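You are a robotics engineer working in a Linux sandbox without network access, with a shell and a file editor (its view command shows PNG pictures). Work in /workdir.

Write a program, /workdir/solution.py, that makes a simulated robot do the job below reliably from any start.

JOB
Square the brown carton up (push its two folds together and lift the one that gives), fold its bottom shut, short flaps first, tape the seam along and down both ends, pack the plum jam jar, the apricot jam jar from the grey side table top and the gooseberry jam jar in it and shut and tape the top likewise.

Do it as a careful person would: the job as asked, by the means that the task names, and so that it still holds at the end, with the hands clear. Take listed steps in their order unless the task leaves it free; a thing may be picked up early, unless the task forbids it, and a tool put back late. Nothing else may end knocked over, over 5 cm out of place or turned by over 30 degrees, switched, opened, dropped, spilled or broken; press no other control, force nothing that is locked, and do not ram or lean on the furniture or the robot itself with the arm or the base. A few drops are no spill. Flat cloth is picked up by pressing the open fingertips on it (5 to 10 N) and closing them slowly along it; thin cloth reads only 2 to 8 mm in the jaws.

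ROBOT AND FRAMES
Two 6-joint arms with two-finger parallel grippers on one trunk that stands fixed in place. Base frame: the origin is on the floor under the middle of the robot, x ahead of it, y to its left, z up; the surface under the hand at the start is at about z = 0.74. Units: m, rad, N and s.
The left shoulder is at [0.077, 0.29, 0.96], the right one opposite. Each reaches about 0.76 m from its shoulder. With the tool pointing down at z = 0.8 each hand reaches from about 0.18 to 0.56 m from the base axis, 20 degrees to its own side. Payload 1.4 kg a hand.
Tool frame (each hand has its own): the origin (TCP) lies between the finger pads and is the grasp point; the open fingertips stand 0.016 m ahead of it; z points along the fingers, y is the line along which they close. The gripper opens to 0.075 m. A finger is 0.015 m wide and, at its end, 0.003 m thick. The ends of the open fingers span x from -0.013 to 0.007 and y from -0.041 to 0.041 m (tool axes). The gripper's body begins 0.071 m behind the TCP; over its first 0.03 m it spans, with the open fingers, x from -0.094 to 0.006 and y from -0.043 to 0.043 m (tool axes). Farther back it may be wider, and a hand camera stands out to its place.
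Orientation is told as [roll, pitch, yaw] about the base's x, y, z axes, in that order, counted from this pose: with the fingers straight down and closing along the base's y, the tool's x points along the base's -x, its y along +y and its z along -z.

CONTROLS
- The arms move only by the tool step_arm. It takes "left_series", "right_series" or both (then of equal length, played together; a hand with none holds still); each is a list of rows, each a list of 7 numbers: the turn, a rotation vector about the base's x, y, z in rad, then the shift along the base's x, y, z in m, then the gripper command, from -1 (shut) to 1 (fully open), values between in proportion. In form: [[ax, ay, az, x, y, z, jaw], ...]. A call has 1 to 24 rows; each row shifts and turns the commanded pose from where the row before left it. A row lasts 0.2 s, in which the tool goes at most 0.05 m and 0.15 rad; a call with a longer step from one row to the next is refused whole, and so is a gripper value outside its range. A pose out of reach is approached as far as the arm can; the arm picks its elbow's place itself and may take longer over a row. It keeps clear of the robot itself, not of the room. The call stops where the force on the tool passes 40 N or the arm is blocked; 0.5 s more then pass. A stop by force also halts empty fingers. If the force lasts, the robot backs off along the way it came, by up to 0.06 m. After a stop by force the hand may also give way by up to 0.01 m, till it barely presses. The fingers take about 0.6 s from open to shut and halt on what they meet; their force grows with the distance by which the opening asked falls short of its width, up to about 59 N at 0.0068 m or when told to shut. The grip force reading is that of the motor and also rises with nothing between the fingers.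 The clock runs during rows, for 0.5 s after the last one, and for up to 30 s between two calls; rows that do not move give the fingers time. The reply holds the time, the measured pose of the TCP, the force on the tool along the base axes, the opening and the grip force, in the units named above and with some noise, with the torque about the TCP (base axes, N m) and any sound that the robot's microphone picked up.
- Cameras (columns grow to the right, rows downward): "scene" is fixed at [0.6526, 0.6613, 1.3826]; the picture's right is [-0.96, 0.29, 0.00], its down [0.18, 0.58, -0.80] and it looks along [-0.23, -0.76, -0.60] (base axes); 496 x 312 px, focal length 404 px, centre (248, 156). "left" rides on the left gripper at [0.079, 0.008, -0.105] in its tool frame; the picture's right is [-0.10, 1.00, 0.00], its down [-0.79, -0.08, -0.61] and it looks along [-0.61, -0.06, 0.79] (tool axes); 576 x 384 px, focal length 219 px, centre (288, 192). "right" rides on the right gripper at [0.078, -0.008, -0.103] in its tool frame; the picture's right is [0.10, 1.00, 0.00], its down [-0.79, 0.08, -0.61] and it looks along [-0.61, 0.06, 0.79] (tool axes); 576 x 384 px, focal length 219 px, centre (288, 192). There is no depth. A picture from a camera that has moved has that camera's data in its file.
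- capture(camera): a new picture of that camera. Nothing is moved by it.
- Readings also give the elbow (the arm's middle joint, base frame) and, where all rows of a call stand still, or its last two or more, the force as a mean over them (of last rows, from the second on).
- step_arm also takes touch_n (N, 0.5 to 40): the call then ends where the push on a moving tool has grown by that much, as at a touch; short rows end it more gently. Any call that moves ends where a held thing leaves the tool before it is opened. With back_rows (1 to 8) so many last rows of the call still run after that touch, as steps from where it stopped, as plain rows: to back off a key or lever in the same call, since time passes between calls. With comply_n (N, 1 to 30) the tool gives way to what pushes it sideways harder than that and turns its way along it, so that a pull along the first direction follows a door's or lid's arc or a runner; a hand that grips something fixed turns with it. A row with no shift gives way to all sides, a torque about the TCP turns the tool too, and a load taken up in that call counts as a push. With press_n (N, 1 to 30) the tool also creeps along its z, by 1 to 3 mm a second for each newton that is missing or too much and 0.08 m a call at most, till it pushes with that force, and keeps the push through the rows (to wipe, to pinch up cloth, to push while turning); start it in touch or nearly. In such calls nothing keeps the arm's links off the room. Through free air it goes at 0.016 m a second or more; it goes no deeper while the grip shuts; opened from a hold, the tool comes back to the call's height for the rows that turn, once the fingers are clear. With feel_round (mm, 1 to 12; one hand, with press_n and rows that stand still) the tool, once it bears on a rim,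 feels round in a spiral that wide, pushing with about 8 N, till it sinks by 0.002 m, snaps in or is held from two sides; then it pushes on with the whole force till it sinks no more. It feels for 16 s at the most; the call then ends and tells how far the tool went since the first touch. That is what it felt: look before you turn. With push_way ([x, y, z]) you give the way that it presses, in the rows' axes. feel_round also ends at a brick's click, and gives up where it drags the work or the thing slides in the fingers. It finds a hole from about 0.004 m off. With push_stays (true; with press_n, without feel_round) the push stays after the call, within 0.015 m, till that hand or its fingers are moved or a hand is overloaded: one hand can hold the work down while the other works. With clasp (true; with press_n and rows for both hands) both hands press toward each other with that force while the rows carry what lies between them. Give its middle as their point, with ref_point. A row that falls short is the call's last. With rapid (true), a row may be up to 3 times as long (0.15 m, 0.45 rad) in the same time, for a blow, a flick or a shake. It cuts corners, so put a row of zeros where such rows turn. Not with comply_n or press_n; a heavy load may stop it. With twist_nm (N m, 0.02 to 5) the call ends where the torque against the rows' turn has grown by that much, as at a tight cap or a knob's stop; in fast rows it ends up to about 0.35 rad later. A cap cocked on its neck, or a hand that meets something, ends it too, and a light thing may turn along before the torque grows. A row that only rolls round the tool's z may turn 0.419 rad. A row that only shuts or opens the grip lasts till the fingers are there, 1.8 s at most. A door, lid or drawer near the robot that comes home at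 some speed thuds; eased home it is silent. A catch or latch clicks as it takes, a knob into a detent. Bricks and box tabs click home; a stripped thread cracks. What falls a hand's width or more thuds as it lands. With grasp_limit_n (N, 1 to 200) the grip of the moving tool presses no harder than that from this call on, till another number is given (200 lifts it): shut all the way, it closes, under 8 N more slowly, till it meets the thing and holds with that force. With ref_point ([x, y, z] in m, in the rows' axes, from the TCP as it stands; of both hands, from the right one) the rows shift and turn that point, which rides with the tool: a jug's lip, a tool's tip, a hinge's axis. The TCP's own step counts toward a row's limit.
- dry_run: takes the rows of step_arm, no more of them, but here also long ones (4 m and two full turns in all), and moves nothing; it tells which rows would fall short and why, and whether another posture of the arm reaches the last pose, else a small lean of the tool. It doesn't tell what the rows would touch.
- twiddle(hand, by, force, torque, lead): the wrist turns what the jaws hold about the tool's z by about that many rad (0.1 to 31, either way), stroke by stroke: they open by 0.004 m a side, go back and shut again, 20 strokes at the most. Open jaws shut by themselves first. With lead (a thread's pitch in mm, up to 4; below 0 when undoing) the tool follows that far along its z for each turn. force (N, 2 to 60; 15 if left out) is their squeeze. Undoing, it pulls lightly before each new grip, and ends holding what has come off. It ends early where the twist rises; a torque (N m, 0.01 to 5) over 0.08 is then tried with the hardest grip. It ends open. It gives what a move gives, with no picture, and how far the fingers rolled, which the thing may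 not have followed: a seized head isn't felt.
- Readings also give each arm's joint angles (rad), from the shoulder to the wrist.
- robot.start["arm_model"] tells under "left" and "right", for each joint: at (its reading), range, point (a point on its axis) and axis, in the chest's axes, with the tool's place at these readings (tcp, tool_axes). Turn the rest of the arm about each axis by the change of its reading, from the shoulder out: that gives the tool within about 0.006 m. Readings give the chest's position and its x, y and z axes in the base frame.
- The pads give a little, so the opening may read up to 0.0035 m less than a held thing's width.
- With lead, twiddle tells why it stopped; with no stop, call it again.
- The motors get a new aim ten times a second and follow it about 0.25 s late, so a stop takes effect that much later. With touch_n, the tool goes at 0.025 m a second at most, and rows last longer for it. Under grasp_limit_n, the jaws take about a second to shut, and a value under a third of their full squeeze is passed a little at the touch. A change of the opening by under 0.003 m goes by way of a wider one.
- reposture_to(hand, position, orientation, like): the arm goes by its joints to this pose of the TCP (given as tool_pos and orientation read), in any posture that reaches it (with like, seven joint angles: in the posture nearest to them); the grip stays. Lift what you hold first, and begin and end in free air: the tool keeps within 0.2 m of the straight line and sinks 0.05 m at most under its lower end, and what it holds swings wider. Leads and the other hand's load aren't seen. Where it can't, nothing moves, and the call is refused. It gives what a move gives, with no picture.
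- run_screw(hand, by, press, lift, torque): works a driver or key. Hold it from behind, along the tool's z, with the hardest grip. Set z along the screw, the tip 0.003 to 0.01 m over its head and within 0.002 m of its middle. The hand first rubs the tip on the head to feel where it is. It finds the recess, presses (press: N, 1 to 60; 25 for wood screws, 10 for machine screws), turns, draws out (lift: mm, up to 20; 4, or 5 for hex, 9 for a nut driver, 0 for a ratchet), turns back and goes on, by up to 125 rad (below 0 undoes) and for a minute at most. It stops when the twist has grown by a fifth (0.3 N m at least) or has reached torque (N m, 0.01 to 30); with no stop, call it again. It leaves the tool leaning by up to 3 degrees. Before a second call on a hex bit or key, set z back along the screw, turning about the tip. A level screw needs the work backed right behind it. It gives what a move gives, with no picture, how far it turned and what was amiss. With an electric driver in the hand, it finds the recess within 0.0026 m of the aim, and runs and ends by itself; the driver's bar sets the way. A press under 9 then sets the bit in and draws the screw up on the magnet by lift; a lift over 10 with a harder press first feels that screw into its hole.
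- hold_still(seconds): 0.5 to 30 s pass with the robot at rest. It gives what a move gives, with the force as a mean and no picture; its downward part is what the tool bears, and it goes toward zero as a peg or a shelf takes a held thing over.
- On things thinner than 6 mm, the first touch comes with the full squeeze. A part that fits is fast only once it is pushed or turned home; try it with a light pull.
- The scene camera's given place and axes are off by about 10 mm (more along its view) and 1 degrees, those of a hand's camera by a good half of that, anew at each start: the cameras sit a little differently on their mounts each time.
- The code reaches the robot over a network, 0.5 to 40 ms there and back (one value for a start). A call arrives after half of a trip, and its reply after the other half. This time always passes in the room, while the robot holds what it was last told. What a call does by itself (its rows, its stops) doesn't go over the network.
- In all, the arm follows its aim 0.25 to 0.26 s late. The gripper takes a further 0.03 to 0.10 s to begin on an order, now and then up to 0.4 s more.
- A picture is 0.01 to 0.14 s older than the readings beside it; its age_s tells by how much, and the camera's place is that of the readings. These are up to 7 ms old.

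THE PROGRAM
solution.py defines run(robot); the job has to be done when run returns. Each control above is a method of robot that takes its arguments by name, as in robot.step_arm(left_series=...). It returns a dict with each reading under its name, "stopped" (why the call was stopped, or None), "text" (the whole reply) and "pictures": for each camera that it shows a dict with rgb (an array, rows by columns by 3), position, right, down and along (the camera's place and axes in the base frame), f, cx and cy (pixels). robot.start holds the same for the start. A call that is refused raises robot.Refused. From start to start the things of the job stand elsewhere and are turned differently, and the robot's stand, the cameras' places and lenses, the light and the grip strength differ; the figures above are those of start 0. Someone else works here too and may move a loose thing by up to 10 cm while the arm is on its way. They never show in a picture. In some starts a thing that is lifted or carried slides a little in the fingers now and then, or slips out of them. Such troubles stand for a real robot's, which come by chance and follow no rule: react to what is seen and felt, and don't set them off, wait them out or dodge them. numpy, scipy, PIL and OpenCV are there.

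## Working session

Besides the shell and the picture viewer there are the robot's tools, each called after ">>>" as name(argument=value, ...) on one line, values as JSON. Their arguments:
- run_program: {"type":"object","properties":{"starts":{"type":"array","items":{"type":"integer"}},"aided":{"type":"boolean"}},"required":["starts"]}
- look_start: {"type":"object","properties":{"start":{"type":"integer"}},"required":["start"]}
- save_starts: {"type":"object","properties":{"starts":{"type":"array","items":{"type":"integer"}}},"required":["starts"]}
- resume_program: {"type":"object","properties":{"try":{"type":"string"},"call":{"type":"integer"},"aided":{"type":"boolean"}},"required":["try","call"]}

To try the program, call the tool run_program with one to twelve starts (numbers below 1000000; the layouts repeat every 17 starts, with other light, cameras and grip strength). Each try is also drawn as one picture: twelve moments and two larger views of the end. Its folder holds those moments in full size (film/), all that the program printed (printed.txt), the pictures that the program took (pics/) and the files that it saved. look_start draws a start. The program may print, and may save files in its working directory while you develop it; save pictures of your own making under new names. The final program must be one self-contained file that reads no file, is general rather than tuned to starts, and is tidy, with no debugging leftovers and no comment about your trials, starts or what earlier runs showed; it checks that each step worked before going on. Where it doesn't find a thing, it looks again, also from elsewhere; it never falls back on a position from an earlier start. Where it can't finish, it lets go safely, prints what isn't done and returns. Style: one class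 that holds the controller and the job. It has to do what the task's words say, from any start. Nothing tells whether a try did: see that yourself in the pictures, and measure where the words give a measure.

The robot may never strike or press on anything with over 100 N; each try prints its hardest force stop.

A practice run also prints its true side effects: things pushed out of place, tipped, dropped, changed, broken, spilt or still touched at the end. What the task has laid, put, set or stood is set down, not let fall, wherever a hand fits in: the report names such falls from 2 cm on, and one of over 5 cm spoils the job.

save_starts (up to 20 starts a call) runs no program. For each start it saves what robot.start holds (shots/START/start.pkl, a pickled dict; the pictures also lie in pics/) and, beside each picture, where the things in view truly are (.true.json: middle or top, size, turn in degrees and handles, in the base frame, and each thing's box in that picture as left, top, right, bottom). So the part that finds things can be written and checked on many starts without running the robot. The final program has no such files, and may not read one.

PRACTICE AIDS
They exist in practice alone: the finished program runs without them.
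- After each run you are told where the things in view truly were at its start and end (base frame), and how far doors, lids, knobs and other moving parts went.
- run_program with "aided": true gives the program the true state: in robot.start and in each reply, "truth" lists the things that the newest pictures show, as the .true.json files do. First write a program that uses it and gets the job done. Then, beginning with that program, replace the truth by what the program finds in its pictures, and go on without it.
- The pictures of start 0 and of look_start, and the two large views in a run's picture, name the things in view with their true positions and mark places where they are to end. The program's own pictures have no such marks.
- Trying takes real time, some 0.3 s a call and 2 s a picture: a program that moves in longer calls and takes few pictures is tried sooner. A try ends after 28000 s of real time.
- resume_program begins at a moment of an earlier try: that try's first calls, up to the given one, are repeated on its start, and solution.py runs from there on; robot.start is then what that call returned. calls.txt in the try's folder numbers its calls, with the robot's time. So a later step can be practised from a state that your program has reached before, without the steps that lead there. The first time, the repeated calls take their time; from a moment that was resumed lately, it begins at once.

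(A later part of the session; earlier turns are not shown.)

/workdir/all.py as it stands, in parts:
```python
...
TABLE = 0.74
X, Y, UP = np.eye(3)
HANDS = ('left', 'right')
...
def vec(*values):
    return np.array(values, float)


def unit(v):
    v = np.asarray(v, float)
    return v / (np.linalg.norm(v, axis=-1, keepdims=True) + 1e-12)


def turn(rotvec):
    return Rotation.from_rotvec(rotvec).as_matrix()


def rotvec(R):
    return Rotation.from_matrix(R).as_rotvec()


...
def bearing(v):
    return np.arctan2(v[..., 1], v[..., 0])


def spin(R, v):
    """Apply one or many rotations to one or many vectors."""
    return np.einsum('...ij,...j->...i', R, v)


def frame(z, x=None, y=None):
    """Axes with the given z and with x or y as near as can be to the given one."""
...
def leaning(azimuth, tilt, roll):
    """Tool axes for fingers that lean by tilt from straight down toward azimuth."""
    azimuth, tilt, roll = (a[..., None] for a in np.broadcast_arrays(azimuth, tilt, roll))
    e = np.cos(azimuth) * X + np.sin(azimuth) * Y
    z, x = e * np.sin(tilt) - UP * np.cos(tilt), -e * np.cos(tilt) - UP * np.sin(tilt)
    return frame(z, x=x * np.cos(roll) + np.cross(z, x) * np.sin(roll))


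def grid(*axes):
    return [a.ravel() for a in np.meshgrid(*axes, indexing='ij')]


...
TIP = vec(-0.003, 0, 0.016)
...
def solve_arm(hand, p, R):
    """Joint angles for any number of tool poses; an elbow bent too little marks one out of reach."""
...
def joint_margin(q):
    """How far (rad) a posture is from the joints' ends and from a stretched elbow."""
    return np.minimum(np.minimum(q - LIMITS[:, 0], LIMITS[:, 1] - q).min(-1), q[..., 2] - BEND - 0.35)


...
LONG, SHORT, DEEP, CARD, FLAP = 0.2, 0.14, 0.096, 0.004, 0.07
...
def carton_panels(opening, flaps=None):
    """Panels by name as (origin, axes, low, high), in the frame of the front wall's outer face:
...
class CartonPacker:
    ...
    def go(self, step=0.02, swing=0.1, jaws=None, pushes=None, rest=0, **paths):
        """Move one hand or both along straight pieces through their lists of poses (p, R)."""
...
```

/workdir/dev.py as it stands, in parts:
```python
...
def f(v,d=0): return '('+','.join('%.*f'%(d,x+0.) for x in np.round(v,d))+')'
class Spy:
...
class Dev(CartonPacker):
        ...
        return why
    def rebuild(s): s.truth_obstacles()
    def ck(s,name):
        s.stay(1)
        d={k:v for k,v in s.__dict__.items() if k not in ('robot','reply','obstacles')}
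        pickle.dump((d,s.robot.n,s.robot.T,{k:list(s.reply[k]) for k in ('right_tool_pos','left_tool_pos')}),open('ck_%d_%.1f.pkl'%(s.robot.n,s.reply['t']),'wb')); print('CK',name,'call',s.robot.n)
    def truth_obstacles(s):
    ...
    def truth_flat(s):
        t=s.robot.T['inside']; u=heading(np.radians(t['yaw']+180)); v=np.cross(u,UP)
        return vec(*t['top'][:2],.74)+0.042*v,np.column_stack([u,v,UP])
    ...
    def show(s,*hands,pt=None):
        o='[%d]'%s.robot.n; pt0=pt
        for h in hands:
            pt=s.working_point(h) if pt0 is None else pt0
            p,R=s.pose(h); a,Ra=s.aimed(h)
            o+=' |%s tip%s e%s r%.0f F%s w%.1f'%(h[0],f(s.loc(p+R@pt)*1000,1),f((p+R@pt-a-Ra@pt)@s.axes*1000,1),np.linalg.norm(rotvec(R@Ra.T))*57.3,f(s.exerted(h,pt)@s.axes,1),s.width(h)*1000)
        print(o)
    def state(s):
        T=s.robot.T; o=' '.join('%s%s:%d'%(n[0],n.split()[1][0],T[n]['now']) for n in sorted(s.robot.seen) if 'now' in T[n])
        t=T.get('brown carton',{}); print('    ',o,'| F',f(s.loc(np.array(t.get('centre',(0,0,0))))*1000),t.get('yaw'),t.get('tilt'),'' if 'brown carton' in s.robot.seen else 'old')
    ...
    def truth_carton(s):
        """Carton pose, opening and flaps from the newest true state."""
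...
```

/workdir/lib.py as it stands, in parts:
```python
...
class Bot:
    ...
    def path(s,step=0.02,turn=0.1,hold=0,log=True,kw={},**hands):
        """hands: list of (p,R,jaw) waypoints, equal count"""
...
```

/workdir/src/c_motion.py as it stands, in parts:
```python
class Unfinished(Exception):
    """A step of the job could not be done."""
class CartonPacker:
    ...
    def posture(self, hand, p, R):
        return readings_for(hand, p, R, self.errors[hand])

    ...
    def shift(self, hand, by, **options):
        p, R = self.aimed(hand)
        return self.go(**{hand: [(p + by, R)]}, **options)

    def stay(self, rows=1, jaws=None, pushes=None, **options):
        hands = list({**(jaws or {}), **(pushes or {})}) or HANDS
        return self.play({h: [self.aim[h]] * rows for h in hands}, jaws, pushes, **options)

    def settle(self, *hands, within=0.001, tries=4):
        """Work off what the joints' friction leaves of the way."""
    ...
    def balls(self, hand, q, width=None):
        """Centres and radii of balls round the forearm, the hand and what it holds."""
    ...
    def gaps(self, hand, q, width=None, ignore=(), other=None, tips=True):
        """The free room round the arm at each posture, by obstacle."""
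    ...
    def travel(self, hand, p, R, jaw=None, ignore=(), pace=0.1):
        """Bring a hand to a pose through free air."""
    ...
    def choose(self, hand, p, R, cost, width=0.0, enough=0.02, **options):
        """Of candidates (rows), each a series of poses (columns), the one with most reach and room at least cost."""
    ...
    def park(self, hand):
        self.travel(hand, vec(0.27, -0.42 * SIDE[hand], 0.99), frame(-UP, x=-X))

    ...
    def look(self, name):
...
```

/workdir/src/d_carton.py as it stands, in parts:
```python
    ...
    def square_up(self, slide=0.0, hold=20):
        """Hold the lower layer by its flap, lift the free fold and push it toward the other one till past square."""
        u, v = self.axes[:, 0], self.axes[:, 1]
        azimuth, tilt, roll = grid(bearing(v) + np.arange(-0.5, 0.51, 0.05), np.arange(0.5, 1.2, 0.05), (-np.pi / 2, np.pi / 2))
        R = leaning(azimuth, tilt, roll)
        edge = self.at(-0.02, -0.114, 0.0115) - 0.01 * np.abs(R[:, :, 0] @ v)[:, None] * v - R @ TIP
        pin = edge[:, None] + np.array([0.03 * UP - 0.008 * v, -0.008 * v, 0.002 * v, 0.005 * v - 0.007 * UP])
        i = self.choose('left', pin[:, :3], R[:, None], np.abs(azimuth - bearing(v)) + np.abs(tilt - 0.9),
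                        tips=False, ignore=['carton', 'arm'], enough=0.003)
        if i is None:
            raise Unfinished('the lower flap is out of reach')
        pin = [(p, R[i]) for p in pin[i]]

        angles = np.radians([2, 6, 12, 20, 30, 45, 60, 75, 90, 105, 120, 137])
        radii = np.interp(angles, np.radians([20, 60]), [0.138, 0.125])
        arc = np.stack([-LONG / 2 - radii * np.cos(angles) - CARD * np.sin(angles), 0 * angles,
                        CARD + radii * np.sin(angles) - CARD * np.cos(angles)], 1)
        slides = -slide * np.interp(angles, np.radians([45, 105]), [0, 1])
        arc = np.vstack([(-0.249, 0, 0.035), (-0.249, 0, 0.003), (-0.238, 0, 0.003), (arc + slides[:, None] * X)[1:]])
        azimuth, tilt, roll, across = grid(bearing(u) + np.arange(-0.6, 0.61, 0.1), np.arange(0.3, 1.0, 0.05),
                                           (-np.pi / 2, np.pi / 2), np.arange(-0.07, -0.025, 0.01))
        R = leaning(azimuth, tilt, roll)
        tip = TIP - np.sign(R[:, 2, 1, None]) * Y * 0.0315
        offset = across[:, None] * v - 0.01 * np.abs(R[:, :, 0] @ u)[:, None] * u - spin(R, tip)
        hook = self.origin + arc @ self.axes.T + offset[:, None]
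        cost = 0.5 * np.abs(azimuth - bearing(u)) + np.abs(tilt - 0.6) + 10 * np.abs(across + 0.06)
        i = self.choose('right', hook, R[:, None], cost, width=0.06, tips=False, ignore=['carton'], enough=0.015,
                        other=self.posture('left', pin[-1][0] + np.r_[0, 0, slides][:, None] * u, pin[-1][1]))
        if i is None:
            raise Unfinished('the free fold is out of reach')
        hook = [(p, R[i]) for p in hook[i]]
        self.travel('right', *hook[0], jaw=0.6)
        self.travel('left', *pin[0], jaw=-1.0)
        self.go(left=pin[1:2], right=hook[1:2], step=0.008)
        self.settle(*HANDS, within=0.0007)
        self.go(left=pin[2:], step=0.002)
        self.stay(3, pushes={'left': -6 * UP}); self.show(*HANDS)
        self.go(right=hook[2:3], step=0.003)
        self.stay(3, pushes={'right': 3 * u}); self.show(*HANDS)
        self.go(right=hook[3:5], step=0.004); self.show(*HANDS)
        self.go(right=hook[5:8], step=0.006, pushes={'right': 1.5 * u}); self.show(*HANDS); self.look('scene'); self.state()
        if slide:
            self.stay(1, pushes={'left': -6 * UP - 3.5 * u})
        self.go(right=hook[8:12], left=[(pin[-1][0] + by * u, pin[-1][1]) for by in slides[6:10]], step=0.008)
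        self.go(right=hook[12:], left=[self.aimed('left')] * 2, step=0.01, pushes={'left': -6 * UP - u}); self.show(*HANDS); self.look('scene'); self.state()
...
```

View /workdir/v/m.png

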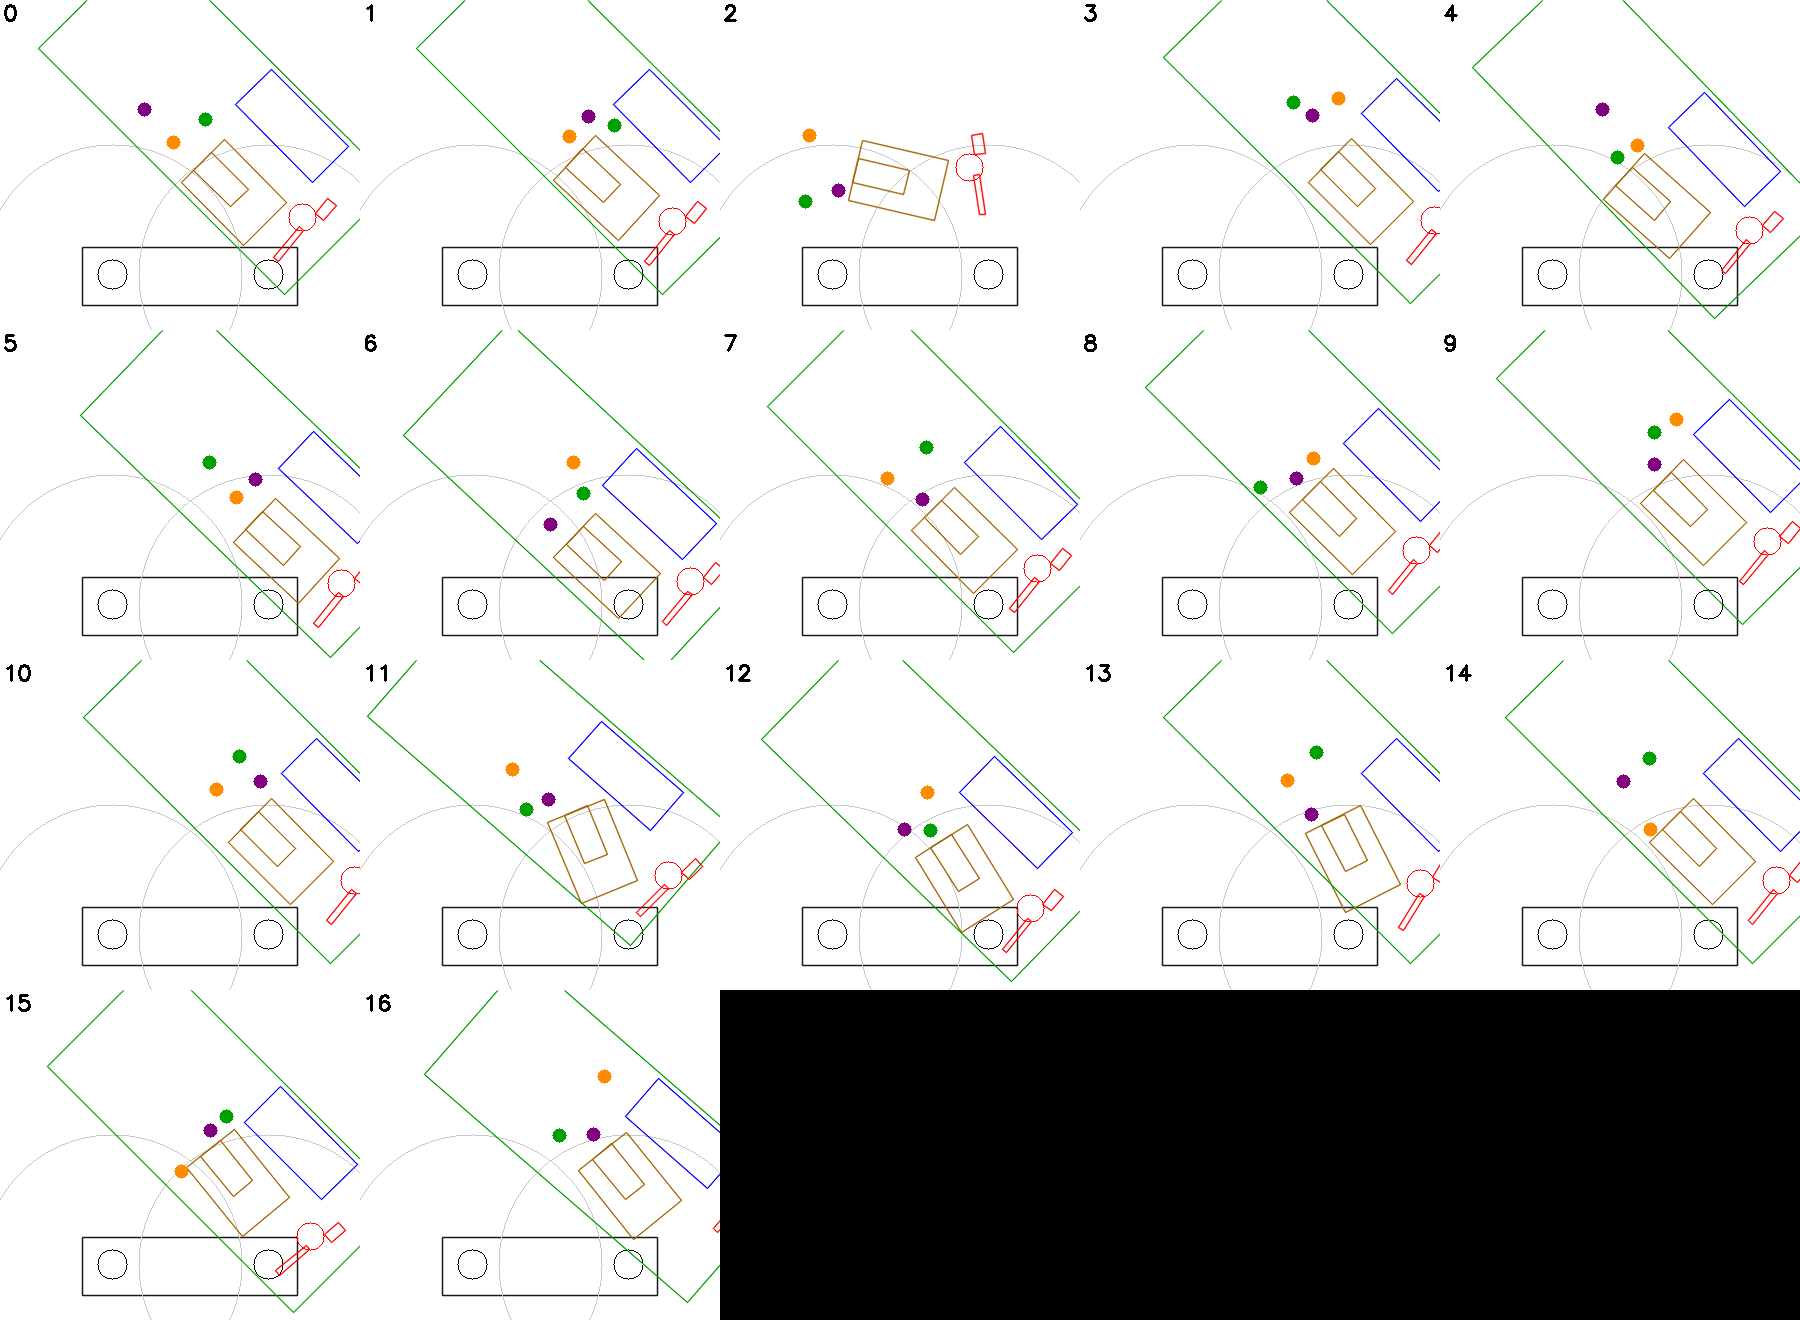

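```bash
cd /workdir; python3 - <<'E'
import re
p='src/d_carton.py'; s=open(p).read()
s=s.replace("np.arange(-0.07, -0.025, 0.01))","np.arange(-0.035, 0.036, 0.01))")
s=s.replace("10 * np.abs(across + 0.06)","5 * np.abs(across + 0.02)")
s=s.replace("np.abs(tilt - 0.6)","np.abs(tilt - 0.7)")
s=s.replace("[0.138, 0.125]","[0.135, 0.122]")
s=s.replace("(-0.249, 0, 0.003), (-0.238, 0, 0.003)","(-0.249, 0, 0.002), (-0.236, 0, 0.002)")
s=s.replace("0.005 * v - 0.007 * UP])","0.005 * v - 0.004 * UP])")
s=s.replace("hook = [(p, R[i]) for p in hook[i]]","hook = [(p, R[i]) for p in hook[i]]; print(azimuth[i]-bearing(u),tilt[i],roll[i],across[i]); show=lambda:(self.show('left'),self.show('right',pt=tip[i]))")
s=s.replace("; self.show(*HANDS)","; show()")
open(p,'w').write(s)
E
cat > solution.py <<'E'
import sys; sys.path.insert(0,'/workdir')
from dev import *
def run(robot):
    s=Dev(robot); o,a=s.truth_flat(); s.gauge=(s.axes@a.T,s.origin-s.axes@a.T@o); u,v=s.axes[:,0],s.axes[:,1]
    s.square_up(slide=0.07); s.look('scene'); s.truth_carton(); s.park('left'); s.ck('squared')
E
```

```text
(no output)
```

>>> resume_program(try="024_start2", call=57, aided=true)

```text
start 2: the program ran to its end; ended at 182 s after 26 calls; force stops 0; side effects: none; picture: runs/033_start2/film.png
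truly, at the start (base frame, m): plum jam jar middle [0.383, 0.275, 0.771], turned 109.0 degrees; brown carton inside top [0.395, 0.121, 0.813], turned -103.0 degrees; apricot jam jar middle [0.593, 0.385, 0.771], turned 123.0 degrees; gooseberry jam jar middle [0.34, 0.402, 0.771], turned 23.0 degrees; brown carton back bottom flap middle [0.323, -0.006, 0.751], turned to 0.0 degrees (shut 90.0, open 0.0); brown carton right bottom flap middle [0.32, -0.036, 0.744], turned to -0.0 degrees (shut 90.0, open 0.0); brown carton back wall middle [0.404, -0.025, 0.751], turned to 178.0 degrees (shut 90.0, open 0.0); brown carton right wall middle [0.398, -0.055, 0.744], turned to 2.0 degrees (shut 90.0, open 0.0); brown carton front bottom flap middle [0.355, 0.13, 0.742], turned to 0.0 degrees (shut 90.0, open 0.0); brown carton left bottom flap middle [0.365, 0.158, 0.748], turned to 0.0 degrees (shut 90.0, open 0.0); brown carton back top flap middle [0.486, -0.044, 0.751], turned to 0.0 degrees (shut 90.0, open 0.0); brown carton right top flap middle [0.475, -0.073, 0.744], turned to -0.0 degrees (shut 90.0, open 0.0); brown carton left wall middle [0.443, 0.14, 0.748], turned to 2.0 degrees (shut 90.0, open 0.0); brown carton front top flap middle [0.518, 0.092, 0.742], turned to 0.0 degrees (shut 90.0, open 0.0); brown carton left top flap middle [0.521, 0.122, 0.748], turned to 0.0 degrees (shut 90.0, open 0.0); red tape gun middle [0.439, -0.239, 0.769], turned 8.0 degrees
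truly, at the end (base frame, m): plum jam jar middle [0.383, 0.275, 0.771], turned 109.0 degrees; brown carton inside top [0.392, 0.123, 0.814], turned -99.0 degrees; apricot jam jar middle [0.593, 0.385, 0.771], turned 123.0 degrees; gooseberry jam jar middle [0.34, 0.402, 0.771], turned 23.0 degrees; brown carton back wall middle [0.422, 0.039, 0.862], turned to 123.9 degrees (shut 90.0, open 0.0); brown carton right wall middle [0.412, -0.023, 0.801], turned to 56.1 degrees (shut 90.0, open 0.0); brown carton back bottom flap middle [0.339, 0.052, 0.862], turned to 0.0 degrees (shut 90.0, open 0.0); brown carton right bottom flap middle [0.333, -0.011, 0.801], turned to -0.0 degrees (shut 90.0, open 0.0); brown carton back top flap middle [0.505, 0.027, 0.862], turned to 0.0 degrees (shut 90.0, open 0.0); brown carton right top flap middle [0.491, -0.034, 0.801], turned to -0.0 degrees (shut 90.0, open 0.0); red tape gun middle [0.439, -0.239, 0.769], turned 8.0 degrees; brown carton front bottom flap middle [0.35, 0.129, 0.742], turned to -0.1 degrees (shut 90.0, open 0.0); brown carton left wall middle [0.443, 0.178, 0.803], turned to 56.1 degrees (shut 90.0, open 0.0); brown carton left bottom flap middle [0.363, 0.19, 0.803], turned to 0.4 degrees (shut 90.0, open 0.0); brown carton front top flap middle [0.516, 0.104, 0.742], turned to 0.0 degrees (shut 90.0, open 0.0); brown carton left top flap middle [0.522, 0.167, 0.803], turned to 0.0 degrees (shut 90.0, open 0.0)
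truly, parts that move: brown carton back bottom flap turns from 90 (shut) to 0 (open) degrees: 0 at the start, 0 to 0 on the way, 0 at the end; brown carton right bottom flap turns from 90 (shut) to 0 (open) degrees: -0 at the start, -0 to -0 on the way, -0 at the end; brown carton back wall turns from 90 (shut) to 0 (open) degrees: 178 at the start, 75.2 to 178 on the way, 123.9 at the end; brown carton right wall turns from 90 (shut) to 0 (open) degrees: 2 at the start, 2 to 104.8 on the way, 56.1 at the end; brown carton front bottom flap turns from 90 (shut) to 0 (open) degrees: 0 at the start, -0.1 to 0.5 on the way, -0.1 at the end; brown carton left bottom flap turns from 90 (shut) to 0 (open) degrees: 0 at the start, 0 to 0.4 on the way, 0.4 at the end; brown carton back top flap turns from 90 (shut) to 0 (open) degrees: 0 at the start, 0 to 0 on the way, 0 at the end; brown carton right top flap turns from 90 (shut) to 0 (open) degrees: -0 at the start, -0 to -0 on the way, -0 at the end
-0.30000000000000004 0.7 1.5707963267948966 -0.015
[66] |l tip(-19.9,-111.5,6.3) e(0.1,-2.5,-1.1) r1 F(0.5,1.9,-8.0) w0.0
[66] |r tip(-253.1,-15.7,1.8) e(-1.1,-0.7,-0.2) r0 F(0.5,0.1,-0.5) w60.1
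[68] |l tip(-19.7,-111.4,6.4) e(0.2,-2.3,-1.0) r1 F(0.4,1.7,-7.7) w0.0
[68] |r tip(-240.8,-16.0,1.7) e(-1.9,-1.0,-0.3) r0 F(3.8,0.2,-1.4) w60.2
[69] |l tip(-19.3,-111.2,6.6) e(0.7,-2.1,-0.9) r1 F(0.3,1.4,-7.5) w0.0
[69] |r tip(-237.5,-14.0,25.9) e(-1.6,1.0,-2.2) r1 F(1.6,-0.7,2.0) w60.2
[70] |l tip(-19.0,-111.1,6.6) e(1.0,-2.0,-0.9) r1 F(0.3,1.6,-7.8) w0.0
[70] |r tip(-202.4,-14.9,86.6) e(-6.8,0.1,-4.3) r2 F(3.0,-0.3,0.0) w60.2
     bb:0 bt:0 bw:138 fb:0 ft:0 lb:0 lt:0 lw:41 rb:0 rt:0 rw:41 | F (9,2,2) -103.0 0 old
[74] |l tip(-82.9,-111.1,6.9) e(7.0,-2.0,-0.5) r2 F(-1.8,1.6,-9.0) w0.0
[74] |r tip(-78.6,-13.6,100.9) e(7.9,1.4,10.8) r3 F(0.5,0.0,-1.3) w60.1
     bb:0 bt:0 bw:75 fb:0 ft:0 lb:0 lt:0 lw:104 rb:0 rt:0 rw:104 | F (9,2,2) -103.0 0 old
     truth 11 res 1.4 moved (15,73,0) (0.0,0.1,4.5) open 56.1 
CK squared call 83
```

```bash
cd /workdir; cat mont.py; ls runs/015_start0/pics/*.png | tr '\n' ' '; python3 mont.py 3 1 runs/015_start0/pics/0{06,10,13,17,21,26}_right.png shots/{3,8,9}/pics/000_right.png 2>&1 | tail -1
```

```text
import sys
from PIL import Image, ImageDraw
def mont(files,out,cols=2,scale=1.0,crop=None):
    ims=[Image.open(f).convert('RGB') for f in files]
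    if crop: ims=[i.crop(crop) for i in ims]
    ims=[i.resize((int(i.width*scale),int(i.height*scale)),Image.LANCZOS) for i in ims]
    w=max(i.width for i in ims);h=max(i.height for i in ims)
    rows=(len(ims)+cols-1)//cols
    W=Image.new('RGB',(w*cols,h*rows))
    for k,i in enumerate(ims):
        ImageDraw.Draw(i).text((3,3),files[k].split('/')[-1],fill=(255,0,255))
        W.paste(i,((k%cols)*w,(k//cols)*h))
    W.save(out)
if __name__=='__main__':
    crop=None
    a=sys.argv[1:]
    if a[0].startswith('crop='): crop=tuple(int(x) for x in a.pop(0)[5:].split(','))
    mont(a[2:],'v/m.png',int(a[0]),float(a[1]),crop)
runs/015_start0/pics/000_left.png runs/015_start0/pics/000_right.png runs/015_start0/pics/000_scene.png runs/015_start0/pics/006_right.png runs/015_start0/pics/010_right.png runs/015_start0/pics/013_right.png runs/015_start0/pics/017_right.png runs/015_start0/pics/021_right.png runs/015_start0/pics/026_right.png runs/015_start0/pics/030_right.png runs/015_start0/pics/034_right.png runs/015_start0/pics/040_left.png runs/015_start0/pics/044_left.png runs/015_start0/pics/047_left.png runs/015_start0/pics/051_left.png runs/015_start0/pics/055_left.png runs/015_start0/pics/059_left.png runs/015_start0/pics/063_left.png runs/015_start0/pics/066_left.png 
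```

```bash
cd /workdir; python3 mont.py crop=290,0,620,270 1 3 runs/033_start2/film/11_*.png
```

```text
(no output)
```

View /workdir/v/m.png

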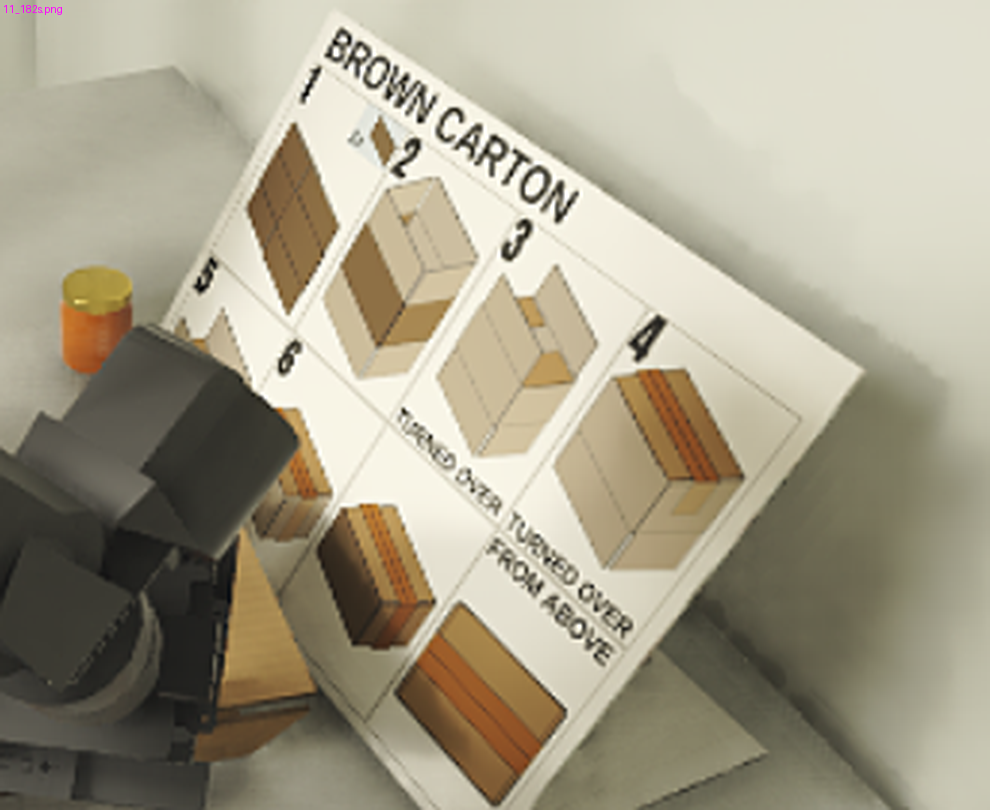

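```bash
cd /workdir; cat > src/d_carton.py <<'E'

    # ------------------------------------------------------------ squaring and turning the carton

    def at(self, *local):
        return self.origin + self.axes @ vec(*local)

    def square_up(self, hold=20):
        """Hold the lower layer by its flap, lift the free fold and push it toward the other one till past square."""
        u, v = self.axes[:, 0], self.axes[:, 1]
        azimuth, tilt, roll = grid(bearing(v) + np.arange(-0.5, 0.51, 0.05), np.arange(0.5, 1.2, 0.05), (-np.pi / 2, np.pi / 2))
        R = leaning(azimuth, tilt, roll)
        edge = self.at(-0.02, -0.114, 0.0115) - 0.01 * np.abs(R[:, :, 0] @ v)[:, None] * v - R @ TIP
        pin = edge[:, None] + np.array([0.03 * UP - 0.008 * v, -0.008 * v, 0.002 * v, 0.005 * v - 0.004 * UP])
        i = self.choose('left', pin[:, :3], R[:, None], np.abs(azimuth - bearing(v)) + np.abs(tilt - 0.9),
                        tips=False, ignore=['carton', 'arm'], enough=0.003)
        if i is None:
            raise Unfinished('the lower flap is out of reach')
        pin = [(p, R[i]) for p in pin[i]]

        angles = np.radians([6, 12, 20, 30, 45, 60, 75, 90, 105, 120, 135])
        radii = np.interp(angles, np.radians([20, 60]), [0.135, 0.122])
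        arc = np.stack([-LONG / 2 - radii * np.cos(angles) - CARD * np.sin(angles), 0 * angles,
                        CARD + radii * np.sin(angles) - CARD * np.cos(angles)], 1)
        arc = np.vstack([(-0.249, 0, 0.035), (-0.249, 0, 0.002), (-0.236, 0, 0.002), arc])
        azimuth, tilt, roll, across = grid(bearing(u) + np.arange(-0.6, 0.61, 0.1), np.arange(0.3, 1.0, 0.05),
                                           (-np.pi / 2, np.pi / 2), np.arange(-0.035, 0.036, 0.01))
        R = leaning(azimuth, tilt, roll)
        tip = TIP - np.sign(R[:, 2, 1, None]) * Y * 0.0315
        offset = across[:, None] * v - 0.01 * np.abs(R[:, :, 0] @ u)[:, None] * u - spin(R, tip)
        hook = self.origin + arc @ self.axes.T + offset[:, None]
        cost = 0.5 * np.abs(azimuth - bearing(u)) + np.abs(tilt - 0.7) + 5 * np.abs(across + 0.02)
        i = self.choose('right', hook, R[:, None], cost, width=0.06, tips=False, ignore=['carton'], enough=0.015,
                        other=self.posture('left', *pin[-1]))
        if i is None:
            raise Unfinished('the free fold is out of reach')
        hook = [(p, R[i]) for p in hook[i]]; show=lambda:self.show('right',pt=tip[i])
        self.travel('right', *hook[0], jaw=0.6)
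        self.travel('left', *pin[0], jaw=-1.0)
        self.go(left=pin[1:2], right=hook[1:2], step=0.008)
        self.settle(*HANDS, within=0.0007)
        self.go(left=pin[2:], step=0.002)
        self.stay(3, pushes={'left': -6 * UP})
        self.go(right=hook[2:3], step=0.003)
        self.stay(3, pushes={'right': 3 * u}); show()
        self.go(right=hook[3:5], step=0.004); show()
        self.go(right=hook[5:8], step=0.006, pushes={'right': 1.5 * u}); show()
        self.go(right=hook[8:], step=0.01, pushes={'right': 1.5 * (u - UP)}); show(); self.look('scene'); self.state()
        self.robot.hold_still(seconds=hold)
        self.go(right=hook[-2:9:-1], step=0.015, pushes={'right': np.zeros(3)})
        self.shift('right', -0.04 * u + 0.02 * UP)
        self.shift('left', -0.03 * v + 0.02 * UP, step=0.008, pushes={'left': np.zeros(3)})
        self.opening = np.pi / 2

    def middle(self):
        return self.at(-SHORT / 2 * np.cos(self.opening), 0, CARD + SHORT / 2 * np.sin(self.opening))

    def panel(self, name):
        """Middle of a flap's crease (or of a wall), and the directions along, outward and to its inner face."""
        origin, axes = carton_panels(self.opening, self.flaps)[name][:2]
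        return self.at(*origin), self.axes @ axes

    def stand_up(self, end, spot, bearing_wanted, hand='right'):
        """Take the lying carton by the upper flap of one end and stand it at a spot with that end up."""
        wall = max(('front', 'back'), key=lambda name: self.panel(name)[0][2])
        crease, axes = self.panel((wall, end))
        way = unit(-axes[:, 1] * (1, 1, 0))
        hinge = np.cross(UP, way)
        height = crease[2] - TABLE
        askew, droop, roll, side, half = grid(np.arange(-0.8, 0.81, 0.1), np.arange(0, 0.51, 0.1), (-np.pi / 2, np.pi / 2),
                                              (-0.03, 0, 0.03), (0, np.pi))
        level = leaning(bearing(way) + askew, np.pi / 2, roll)
        R = turn(droop[:, None] * hinge) @ level
        lead = turn(droop[:, None] * hinge) @ (-0.045 * way) + side[:, None] * hinge
        yaw = (bearing_wanted + half - bearing(hinge) + np.pi) % (2 * np.pi) - np.pi
        drop = DEEP + FLAP if end == 'bottom' else DEEP + CARD
        goal = vec(*spot[:2], TABLE + drop) + spin(turn(yaw[:, None] * UP), way) * (SHORT + CARD) / 2
        places, turns = [crease + lead - 0.06 * R[:, :, 2] - 0.015 * droop[:, None] * UP, crease + lead], [R, R]
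        for share, rise, moved in ((0.3, 0.035, 0), (0.6, 0.055, 0), (0.9, 0.06, 0.3), (1, 0.06, 0.65), (1, 0.05, 1), (1, 0, 1)):
            M = turn(moved * yaw[:, None] * UP) @ turn(share * (np.pi / 2 - droop[:, None]) * hinge)
            place = crease + moved * (goal - crease)
            place[:, 2] = TABLE + height + share * (drop - height) + rise
            places.append(place + spin(M, lead))
            turns.append(M @ R)
        places, turns = np.stack(places, 1), np.stack(turns, 1)
        i = self.choose(hand, places, turns, 0.5 * np.abs(askew) + droop + 3 * np.abs(side) + 0.2 * np.abs(yaw), width=0.05, ignore=['carton'])
        if i is None:
            raise Unfinished('the flap to stand the carton by is out of reach')
        path = list(zip(places[i], turns[i])); print(askew[i],droop[i],roll[i],side[i],yaw[i])
        self.travel(hand, *path[0], jaw=0.5)
        self.go(**{hand: path[1:2]}, step=0.01)
        self.stay(6, jaws={hand: -1.0}); self.show(hand); self.look('scene'); self.state()
        for k in (2,3,4,6):
            self.go(**{hand: path[k:k+1] if k<6 else path[5:7]}, step=0.012, swing=0.06); self.show(hand); self.look('scene'); self.truth_carton()
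        self.go(**{hand: path[7:]}, step=0.005); self.show(hand); self.look('scene'); self.truth_carton()
        self.stay(5, jaws={hand: 0.5})
        self.shift(hand, -0.07 * path[-1][1][:, 2], step=0.01)
E
cat > solution.py <<'E'
import sys; sys.path.insert(0,'/workdir')
from dev import *
def run(robot):
    s=Dev(robot); o,a=s.truth_flat(); s.gauge=(s.axes@a.T,s.origin-s.axes@a.T@o); u,v=s.axes[:,0],s.axes[:,1]
    s.square_up(); s.look('scene'); s.truth_carton(); s.truth_obstacles(); s.travel('left',vec(0.2,0.5,0.95),frame(-UP,x=-X)); s.ck('squared')
    s.stand_up('bottom',vec(0.42,0.02),np.radians(128)); s.park('right'); s.look('scene'); s.truth_carton(); s.ck('standing')
E
```

```text
(no output)
```

>>> resume_program(try="024_start2", call=57, aided=true)

```text
start 2: the program crashed; ended at 180 s after 22 calls; force stops 0; side effects: none; picture: runs/034_start2/film.png
truly, at the start (base frame, m): plum jam jar middle [0.383, 0.275, 0.771], turned 109.0 degrees; brown carton inside top [0.395, 0.121, 0.813], turned -103.0 degrees; apricot jam jar middle [0.593, 0.385, 0.771], turned 123.0 degrees; gooseberry jam jar middle [0.34, 0.402, 0.771], turned 23.0 degrees; brown carton back bottom flap middle [0.323, -0.006, 0.751], turned to 0.0 degrees (shut 90.0, open 0.0); brown carton right bottom flap middle [0.32, -0.036, 0.744], turned to -0.0 degrees (shut 90.0, open 0.0); brown carton back wall middle [0.404, -0.025, 0.751], turned to 178.0 degrees (shut 90.0, open 0.0); brown carton right wall middle [0.398, -0.055, 0.744], turned to 2.0 degrees (shut 90.0, open 0.0); brown carton front bottom flap middle [0.355, 0.13, 0.742], turned to 0.0 degrees (shut 90.0, open 0.0); brown carton left bottom flap middle [0.365, 0.158, 0.748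], turned to 0.0 degrees (shut 90.0, open 0.0); brown carton back top flap middle [0.486, -0.044, 0.751], turned to 0.0 degrees (shut 90.0, open 0.0); brown carton right top flap middle [0.475, -0.073, 0.744], turned to -0.0 degrees (shut 90.0, open 0.0); brown carton left wall middle [0.443, 0.14, 0.748], turned to 2.0 degrees (shut 90.0, open 0.0); brown carton front top flap middle [0.518, 0.092, 0.742], turned to 0.0 degrees (shut 90.0, open 0.0); brown carton left top flap middle [0.521, 0.122, 0.748], turned to 0.0 degrees (shut 90.0, open 0.0); red tape gun middle [0.439, -0.239, 0.769], turned 8.0 degrees
truly, at the end (base frame, m): brown carton middle [0.441, 0.115, 0.742], turned -103.0 degrees; plum jam jar middle [0.385, 0.288, 0.771], turned 108.0 degrees; brown carton inside top [0.4, 0.124, 0.814], turned -103.0 degrees; apricot jam jar middle [0.593, 0.385, 0.771], turned 123.0 degrees; gooseberry jam jar middle [0.34, 0.402, 0.771], turned 23.0 degrees; brown carton back bottom flap middle [0.35, 0.092, 0.879], turned to 0.0 degrees (shut 90.0, open 0.0); brown carton back wall middle [0.432, 0.073, 0.879], turned to 107.8 degrees (shut 90.0, open 0.0); brown carton right bottom flap middle [0.336, 0.013, 0.81], turned to 0.0 degrees (shut 90.0, open 0.0); brown carton right wall middle [0.414, -0.005, 0.81], turned to 72.2 degrees (shut 90.0, open 0.0); brown carton back top flap middle [0.513, 0.055, 0.879], turned to 0.0 degrees (shut 90.0, open 0.0); brown carton right top flap middle [0.492, -0.023, 0.81], turned to -0.0 degrees (shut 90.0, open 0.0); brown carton front bottom flap middle [0.359, 0.133, 0.742], turned to -0.0 degrees (shut 90.0, open 0.0); brown carton left bottom flap middle [0.381, 0.21, 0.811], turned to 1.3 degrees (shut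 90.0, open 0.0); brown carton left wall middle [0.459, 0.193, 0.811], turned to 72.2 degrees (shut 90.0, open 0.0); brown carton front top flap middle [0.523, 0.096, 0.742], turned to -0.0 degrees (shut 90.0, open 0.0); dish cloth middle [0.07, 0.719, 0.915], its own corners [[0.038, 0.695, 0.901], [0.091, 0.643, 0.903], [0.173, 0.76, 0.901], [-0.041, 0.786, 0.901]], 39% lying open
truly, parts that move: brown carton back bottom flap turns from 90 (shut) to 0 (open) degrees: 0 at the start, 0 to 0 on the way, 0 at the end; brown carton right bottom flap turns from 90 (shut) to 0 (open) degrees: -0 at the start, -0 to -0 on the way, 0 at the end; brown carton back wall turns from 90 (shut) to 0 (open) degrees: 178 at the start, 60.5 to 178 on the way, 107.8 at the end; brown carton right wall turns from 90 (shut) to 0 (open) degrees: 2 at the start, 2 to 119.5 on the way, 72.2 at the end; brown carton front bottom flap turns from 90 (shut) to 0 (open) degrees: 0 at the start, -0.1 to 0.3 on the way, -0 at the end; brown carton left bottom flap turns from 90 (shut) to 0 (open) degrees: 0 at the start, 0 to 4.2 on the way, 1.3 at the end; brown carton back top flap turns from 90 (shut) to 0 (open) degrees: 0 at the start, 0 to 0 on the way, 0 at the end; brown carton right top flap turns from 90 (shut) to 0 (open) degrees: -0 at the start, -0 to -0 on the way, -0 at the end
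[67] |r tip(-236.0,-31.8,2.5) e(0.0,3.2,0.5) r1 F(3.0,-0.4,-0.5) w60.2
[68] |r tip(-233.6,-31.5,26.1) e(-0.7,3.6,-2.1) r1 F(1.8,-0.6,1.7) w60.2
[69] |r tip(-198.0,-32.6,86.3) e(-5.5,2.4,-4.5) r2 F(1.8,-0.7,1.3) w60.2
   [70] right hand out of reach, approached as far as the arm can: row 22 (row 22: the arm would meet the other arm; short by 0.008 m and 0.0 rad)
      gaps right {'arm': 26} (0.70,0.60,1.65,0.25,1.18,1.09)
[70] |r tip(-44.0,-36.6,105.3) e(0.0,0.0,0.0) r0 F(0.0,0.0,0.0) w60.1
     bb:0 bt:0 bw:60 fb:0 ft:0 lb:4 lt:1 lw:119 rb:0 rt:0 rw:119 | F (9,2,2) -103.0 0 old
     truth 11 res 1.3 moved (5,3,0) (-0.1,0.0,0.2) open 72.2 
CK squared call 79
Traceback (most recent call last):
  File "solution.py", line 6, in run
    s.stand_up('bottom',vec(0.42,0.02),np.radians(128)); s.park('right'); s.look('scene'); s.truth_carton(); s.ck('standing')
    ~~~~~~~~~~^^^^^^^^^^^^^^^^^^^^^^^^^^^^^^^^^^^^^^^^^
  File "/workdir/all.py", line 792, in stand_up
    raise Unfinished('the flap to stand the carton by is out of reach')
dev.Unfinished: the flap to stand the carton by is out of reach
```

```bash
cd /workdir; cat > off.py <<'E'
from dev import *
class Mock:
    """Ideal kinematic robot."""
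    class Refused(Exception): pass
    def __init__(s,start):
        s.start=start; s.r={k:v for k,v in start.items() if k not in ('truth',)}; s.r.update(text='',stopped=None); s.log=[]
        s.P={h:(np.array(start[h+'_tool_pos'],float),Rotation.from_euler('xyz',start[h+'_orientation']).as_matrix()@np.diag([-1.,1,-1])) for h in HANDS}
    def step_arm(s,**k):
        s.r=dict(s.r)
        for h in HANDS:
            rows=k.get(h+'_series',[])
            for row in rows:
                p,R=s.P[h]; s.P[h]=(p+row[3:6],turn(np.array(row[:3]))@R); s.r[h+'_width']=(row[6]+1)*0.0375
            if rows: n=len(rows)
            s.r[h+'_tool_pos']=s.P[h][0]; s.r[h+'_orientation']=Rotation.from_matrix(s.P[h][1]@np.diag([-1.,1,-1])).as_euler('xyz')
        s.r['t']+=0.2*n+0.5
        return s.r
    def hold_still(s,seconds): s.r['t']+=seconds; return s.r
def load(run,call):
    fn=glob.glob('/workdir/runs/%s*/ck_%d_*.pkl'%(run,call))[0]
    d,n,T,rp=pickle.load(open(fn,'rb'))
    s=Dev.__new__(Dev); s.__dict__.update(d); st={'t':float(fn.split('_')[-1][:-4]),'text':''}
    for h in HANDS:
        p,R=s.sent[h]; st[h+'_tool_pos']=p; st[h+'_orientation']=Rotation.from_matrix(R@np.diag([-1.,1,-1])).as_euler('xyz'); st[h+'_width']=(s.jaw[h]+1)*0.0375
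    s.robot=Spy(Mock(st)); s.robot.T=T; s.robot.n=n; s.reply=st; s.obstacles={}; s.rebuild()
    s.look=lambda *a:None; s.truth_carton=lambda:None; s.state=lambda:None; s.show=lambda *a,**k:None; s.ck=lambda n:None; s.settle=lambda *a,**k:None; s.gunstate=lambda:None
    return s
E
python3 - <<'E'
p='/workdir/dev.py'; s=open(p).read()
s=s.replace("    def rebuild(s):","""    def choose(s,hand,p,R,cost,width=0.0,enough=0.02,**o):
        i=super().choose(hand,p,R,cost,width,enough,**o)
        if i is None:
            q=s.posture(hand,p,np.broadcast_to(R,p.shape+(3,))); m=joint_margin(q); ok=np.nonzero(m.min(1)>0.03)[0]
            print('  no choice',hand,'feasible per column',(m>0.03).sum(0),'all',len(ok),'of',len(m))
            if len(ok):
                ok=ok[::len(ok)//300+1]; g=s.gaps(hand,q[ok],width=width,**o); k=np.minimum.reduce(list(g.values())).min(1).argmax()
                print('   best room',{n:f(x[k]*1000) for n,x in g.items() if x[k].min()<0.005})
            else:
                k=m.min(1).argmax(); print('   best',f(m[k],2),f(q[k,m[k].argmin()],2))
        return i
    def rebuild(s):""")
open(p,'w').write(s)
E
cat > t1.py <<'E'
from off import *
for hand in HANDS:
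  for b in (128,77):
    s=load('034',79)
    try: s.stand_up('bottom',vec(0.42,0.02),np.radians(b),hand)
    except Unfinished as e: print(hand,e)
E
python3 t1.py
```

```text
  no choice left feasible per column [ 390  594 1006  962  650  216  198  246] all 13 of 1224
   best room {'trunk': '(-9,8,96,155,161,159,159,156)'}
left the flap to stand the carton by is out of reach
-0.8 0.30000000000000004 -1.5707963267948966 0.0 0.0249550443476787
left the left arm finds no free way
  no choice right feasible per column [294 382 324 266 163 204 108 552] all 0 of 1224
   best (0.06,0.14,0.69,0.78,0.19,0.31,-0.05,0.17) (0.79,0.61,0.93,1.59,2.06,1.73)
right the flap to stand the carton by is out of reach
0.7999999999999996 0.4 -1.5707963267948966 0.0 0.0249550443476787
```

```bash
cd /workdir; cat > solution.py <<'E'
import sys; sys.path.insert(0,'/workdir')
from dev import *
def run(robot):
    s=Dev(robot); rng=np.random.default_rng(1); out=[]
    def rand(h,tip):
        for _ in range(3000):
            R=leaning(rng.uniform(-3.14,3.14),1.5*np.sqrt(rng.uniform()),rng.uniform(-3.14,3.14)); p=tip
            if joint_margin(solve_arm(h,p,R))>0.15: return p,R
    def rows(poses,jaw):
        o=[]
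        for (p0,R0),(p1,R1) in zip(poses,poses[1:]): o.append([*map(float,rotvec(R1@R0.T)),*map(float,p1-p0),jaw])
        return o
    k=0
    while len(out)<260:
        c=vec(rng.uniform(0.38,0.52),rng.uniform(-0.1,0.1),rng.uniform(0.85,0.95))
        a=rand('left',c+rng.normal(size=3)*0.04); b=rand('right',c+rng.normal(size=3)*0.04)
        if a is None or b is None: continue
        way=unit(rng.normal(size=3)*0.6+vec(0,-1,0)-0.5*b[1][:,2])
        b0=(b[0]+0.25*way,b[1]); b1=(b[0]-0.08*way,b[1])
        if min(joint_margin(solve_arm('right',*x)) for x in (b0,b1))<0.1: continue
        if s.gaps('right',solve_arm('right',*b0),0.075,other=solve_arm('left',*a))['arm']<0.06: continue
        jl,jr=[float(x) for x in rng.choice([-1.,1.],2)]
        L=rows([s.sent['left'],s.sent['left'],a,a],jl); Rr=rows([s.sent['right'],b0,b0,b1],jr)
        r=robot.dry_run(left_series=L,right_series=Rr)
        if len(out)<4: print(r['text'][:600],[k for k in r])
        out.append((a,b0,b1,jl,jr,r['text']))
    pickle.dump(out,open('guard.pkl','wb'))
E
```

```text
(no output)
```

>>> resume_program(try="024_start2", call=57, aided=true)

```text
start 2: the program ran to its end; ended at 128 s after 260 calls; force stops 0; side effects: none; picture: runs/035_start2/film.png
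truly, at the start (base frame, m): plum jam jar middle [0.383, 0.275, 0.771], turned 109.0 degrees; brown carton inside top [0.395, 0.121, 0.813], turned -103.0 degrees; apricot jam jar middle [0.593, 0.385, 0.771], turned 123.0 degrees; gooseberry jam jar middle [0.34, 0.402, 0.771], turned 23.0 degrees; brown carton back bottom flap middle [0.323, -0.006, 0.751], turned to 0.0 degrees (shut 90.0, open 0.0); brown carton right bottom flap middle [0.32, -0.036, 0.744], turned to -0.0 degrees (shut 90.0, open 0.0); brown carton back wall middle [0.404, -0.025, 0.751], turned to 178.0 degrees (shut 90.0, open 0.0); brown carton right wall middle [0.398, -0.055, 0.744], turned to 2.0 degrees (shut 90.0, open 0.0); brown carton front bottom flap middle [0.355, 0.13, 0.742], turned to 0.0 degrees (shut 90.0, open 0.0); brown carton left bottom flap middle [0.365, 0.158, 0.748], turned to 0.0 degrees (shut 90.0, open 0.0); brown carton back top flap middle [0.486, -0.044, 0.751], turned to 0.0 degrees (shut 90.0, open 0.0); brown carton right top flap middle [0.475, -0.073, 0.744], turned to -0.0 degrees (shut 90.0, open 0.0); brown carton left wall middle [0.443, 0.14, 0.748], turned to 2.0 degrees (shut 90.0, open 0.0); brown carton front top flap middle [0.518, 0.092, 0.742], turned to 0.0 degrees (shut 90.0, open 0.0); brown carton left top flap middle [0.521, 0.122, 0.748], turned to 0.0 degrees (shut 90.0, open 0.0); red tape gun middle [0.439, -0.239, 0.769], turned 8.0 degrees
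truly, at the end (base frame, m): plum jam jar middle [0.383, 0.275, 0.771], turned 109.0 degrees; brown carton inside top [0.395, 0.121, 0.813], turned -103.0 degrees; apricot jam jar middle [0.593, 0.385, 0.771], turned 123.0 degrees; gooseberry jam jar middle [0.34, 0.402, 0.771], turned 23.0 degrees; red tape gun middle [0.439, -0.239, 0.769], turned 8.0 degrees; dish cloth middle [0.07, 0.719, 0.915], its own corners [[0.038, 0.695, 0.901], [0.091, 0.643, 0.903], [0.173, 0.76, 0.901], [-0.041, 0.786, 0.901]], 39% lying open; brown carton left bottom flap middle [0.365, 0.158, 0.748], turned to 0.0 degrees (shut 90.0, open 0.0); brown carton front bottom flap middle [0.355, 0.13, 0.742], turned to 0.0 degrees (shut 90.0, open 0.0); brown carton left wall middle [0.443, 0.14, 0.748], turned to 2.0 degrees (shut 90.0, open 0.0)
truly, parts that move: brown carton back bottom flap turns from 90 (shut) to 0 (open) degrees: 0 at the start, 0 to 0 on the way, 0 at the end; brown carton right bottom flap turns from 90 (shut) to 0 (open) degrees: -0 at the start, -0 to -0 on the way, -0 at the end; brown carton back wall turns from 90 (shut) to 0 (open) degrees: 178 at the start, 178 to 178 on the way, 178 at the end; brown carton right wall turns from 90 (shut) to 0 (open) degrees: 2 at the start, 2 to 2 on the way, 2 at the end; brown carton front bottom flap turns from 90 (shut) to 0 (open) degrees: 0 at the start, 0 to 0 on the way, 0 at the end; brown carton left bottom flap turns from 90 (shut) to 0 (open) degrees: 0 at the start, 0 to 0 on the way, 0 at the end; brown carton back top flap turns from 90 (shut) to 0 (open) degrees: 0 at the start, 0 to 0 on the way, 0 at the end; brown carton right top flap turns from 90 (shut) to 0 (open) degrees: -0 at the start, -0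 to -0 on the way, -0 at the end
right hand would fall short: row 3 (row 3: the arm would meet the other arm; short by 0.031 m and 0.0 rad; another posture of the arm reaches the last pose) ['stopped', 'text', 'right hand would fall short', 'truth', 'pictures']
every row is in reach ['stopped', 'text', 'every row is in reach', 'truth', 'pictures']
every row is in reach ['stopped', 'text', 'every row is in reach', 'truth', 'pictures']
right hand would fall short: row 3 (row 3: the arm would meet the other arm; short by 0.004 m and 0.0 rad; another posture of the arm reaches the last pose) ['stopped', 'text', 'right hand would fall short', 'truth', 'pictures']
```

```bash
cd /workdir; cat > an6.py <<'E'
from off import *
import re
D=pickle.load(open('runs/035_start2/guard.pkl','rb'))
s=load('024',57)
for h in HANDS: s.errors[h]=np.zeros(23)
S=[]
for a,b0,b1,jl,jr,t in D:
    m=re.search(r'right hand would fall short: row 3 \(row 3: the arm would meet the other arm; short by ([\d.]+) m',t)
    if 'left hand would' in t or 'row 1' in t or 'row 2' in t: continue
    d=unit(b1[0]-b0[0])
    if m: S.append((a,(b1[0]-float(m[1])*d,b1[1]),jl,jr,1,d))
    elif 'every row' in t: S.append((a,b1,jl,jr,0,d))
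print(len(S),sum(x[4] for x in S))
from collections import Counter
print(Counter(re.sub(r'[\d.]+','#',t[-1])[:110] for t in D))
G=[]
for a,b,jl,jr,hit,d in S:
    ql,qr=solve_arm('left',*a),solve_arm('right',*b)
    P,r=s.balls('left',ql,0.0375*(jl+1)); Q,rr=s.balls('right',qr,0.0375*(jr+1))
    M=np.linalg.norm(P[:,None]-Q,axis=2)-r[:,None]-rr; i,j=np.unravel_index(M.argmin(),M.shape)
    G.append((hit,M.min(),i,j,jl,jr))
G=np.array(G); print(np.percentile(G[G[:,0]==1,1],[0,5,25,50,75,95,100])); print(np.percentile(G[G[:,0]==0,1],[0,5,25,50,75,95,100]))
pickle.dump(S,open('v/guard.pkl','wb'))
E
python3 an6.py
```

```text
233 144
Counter({'right hand would fall short: row # (row #: the arm would meet the other arm; short by # m and # rad; another p': 144, 'every row is in reach': 89, "right hand would fall short: row #, #, # (row #: the arm would meet the robot's body; short by # m and # rad; ": 17, 'left hand would fall short: row # (row #: joint # at its end (# is at the shoulder); short by # m and # rad; a': 3, 'right hand would fall short: row # (row #: joint # at its end (# is at the shoulder); short by # m and # rad; ': 2, 'right hand would fall short: row #, #, # (row #: joint # at its end (# is at the shoulder); short by # m and #': 1, 'left hand would fall short: row #, # (row #: the arm would meet the other arm; short by # m and # rad; another': 1, 'right hand would fall short: row #, # (row #: joint # at its end (# is at the shoulder); short by # m and # ra': 1, "right hand would fall short: row #, # (row #: the arm would meet the robot's body; short by # m and # rad; ano": 1, 'left hand would fall short: row #, # (row #: joint # at its end (# is at the shoulder); short by # m and # rad': 1})
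[-0.0393 -0.027  -0.0136 -0.0057  0.0121  0.0566  0.0945]
[-0.0422 -0.0204 -0.008   0.0038  0.0362  0.0704  0.0794]
```

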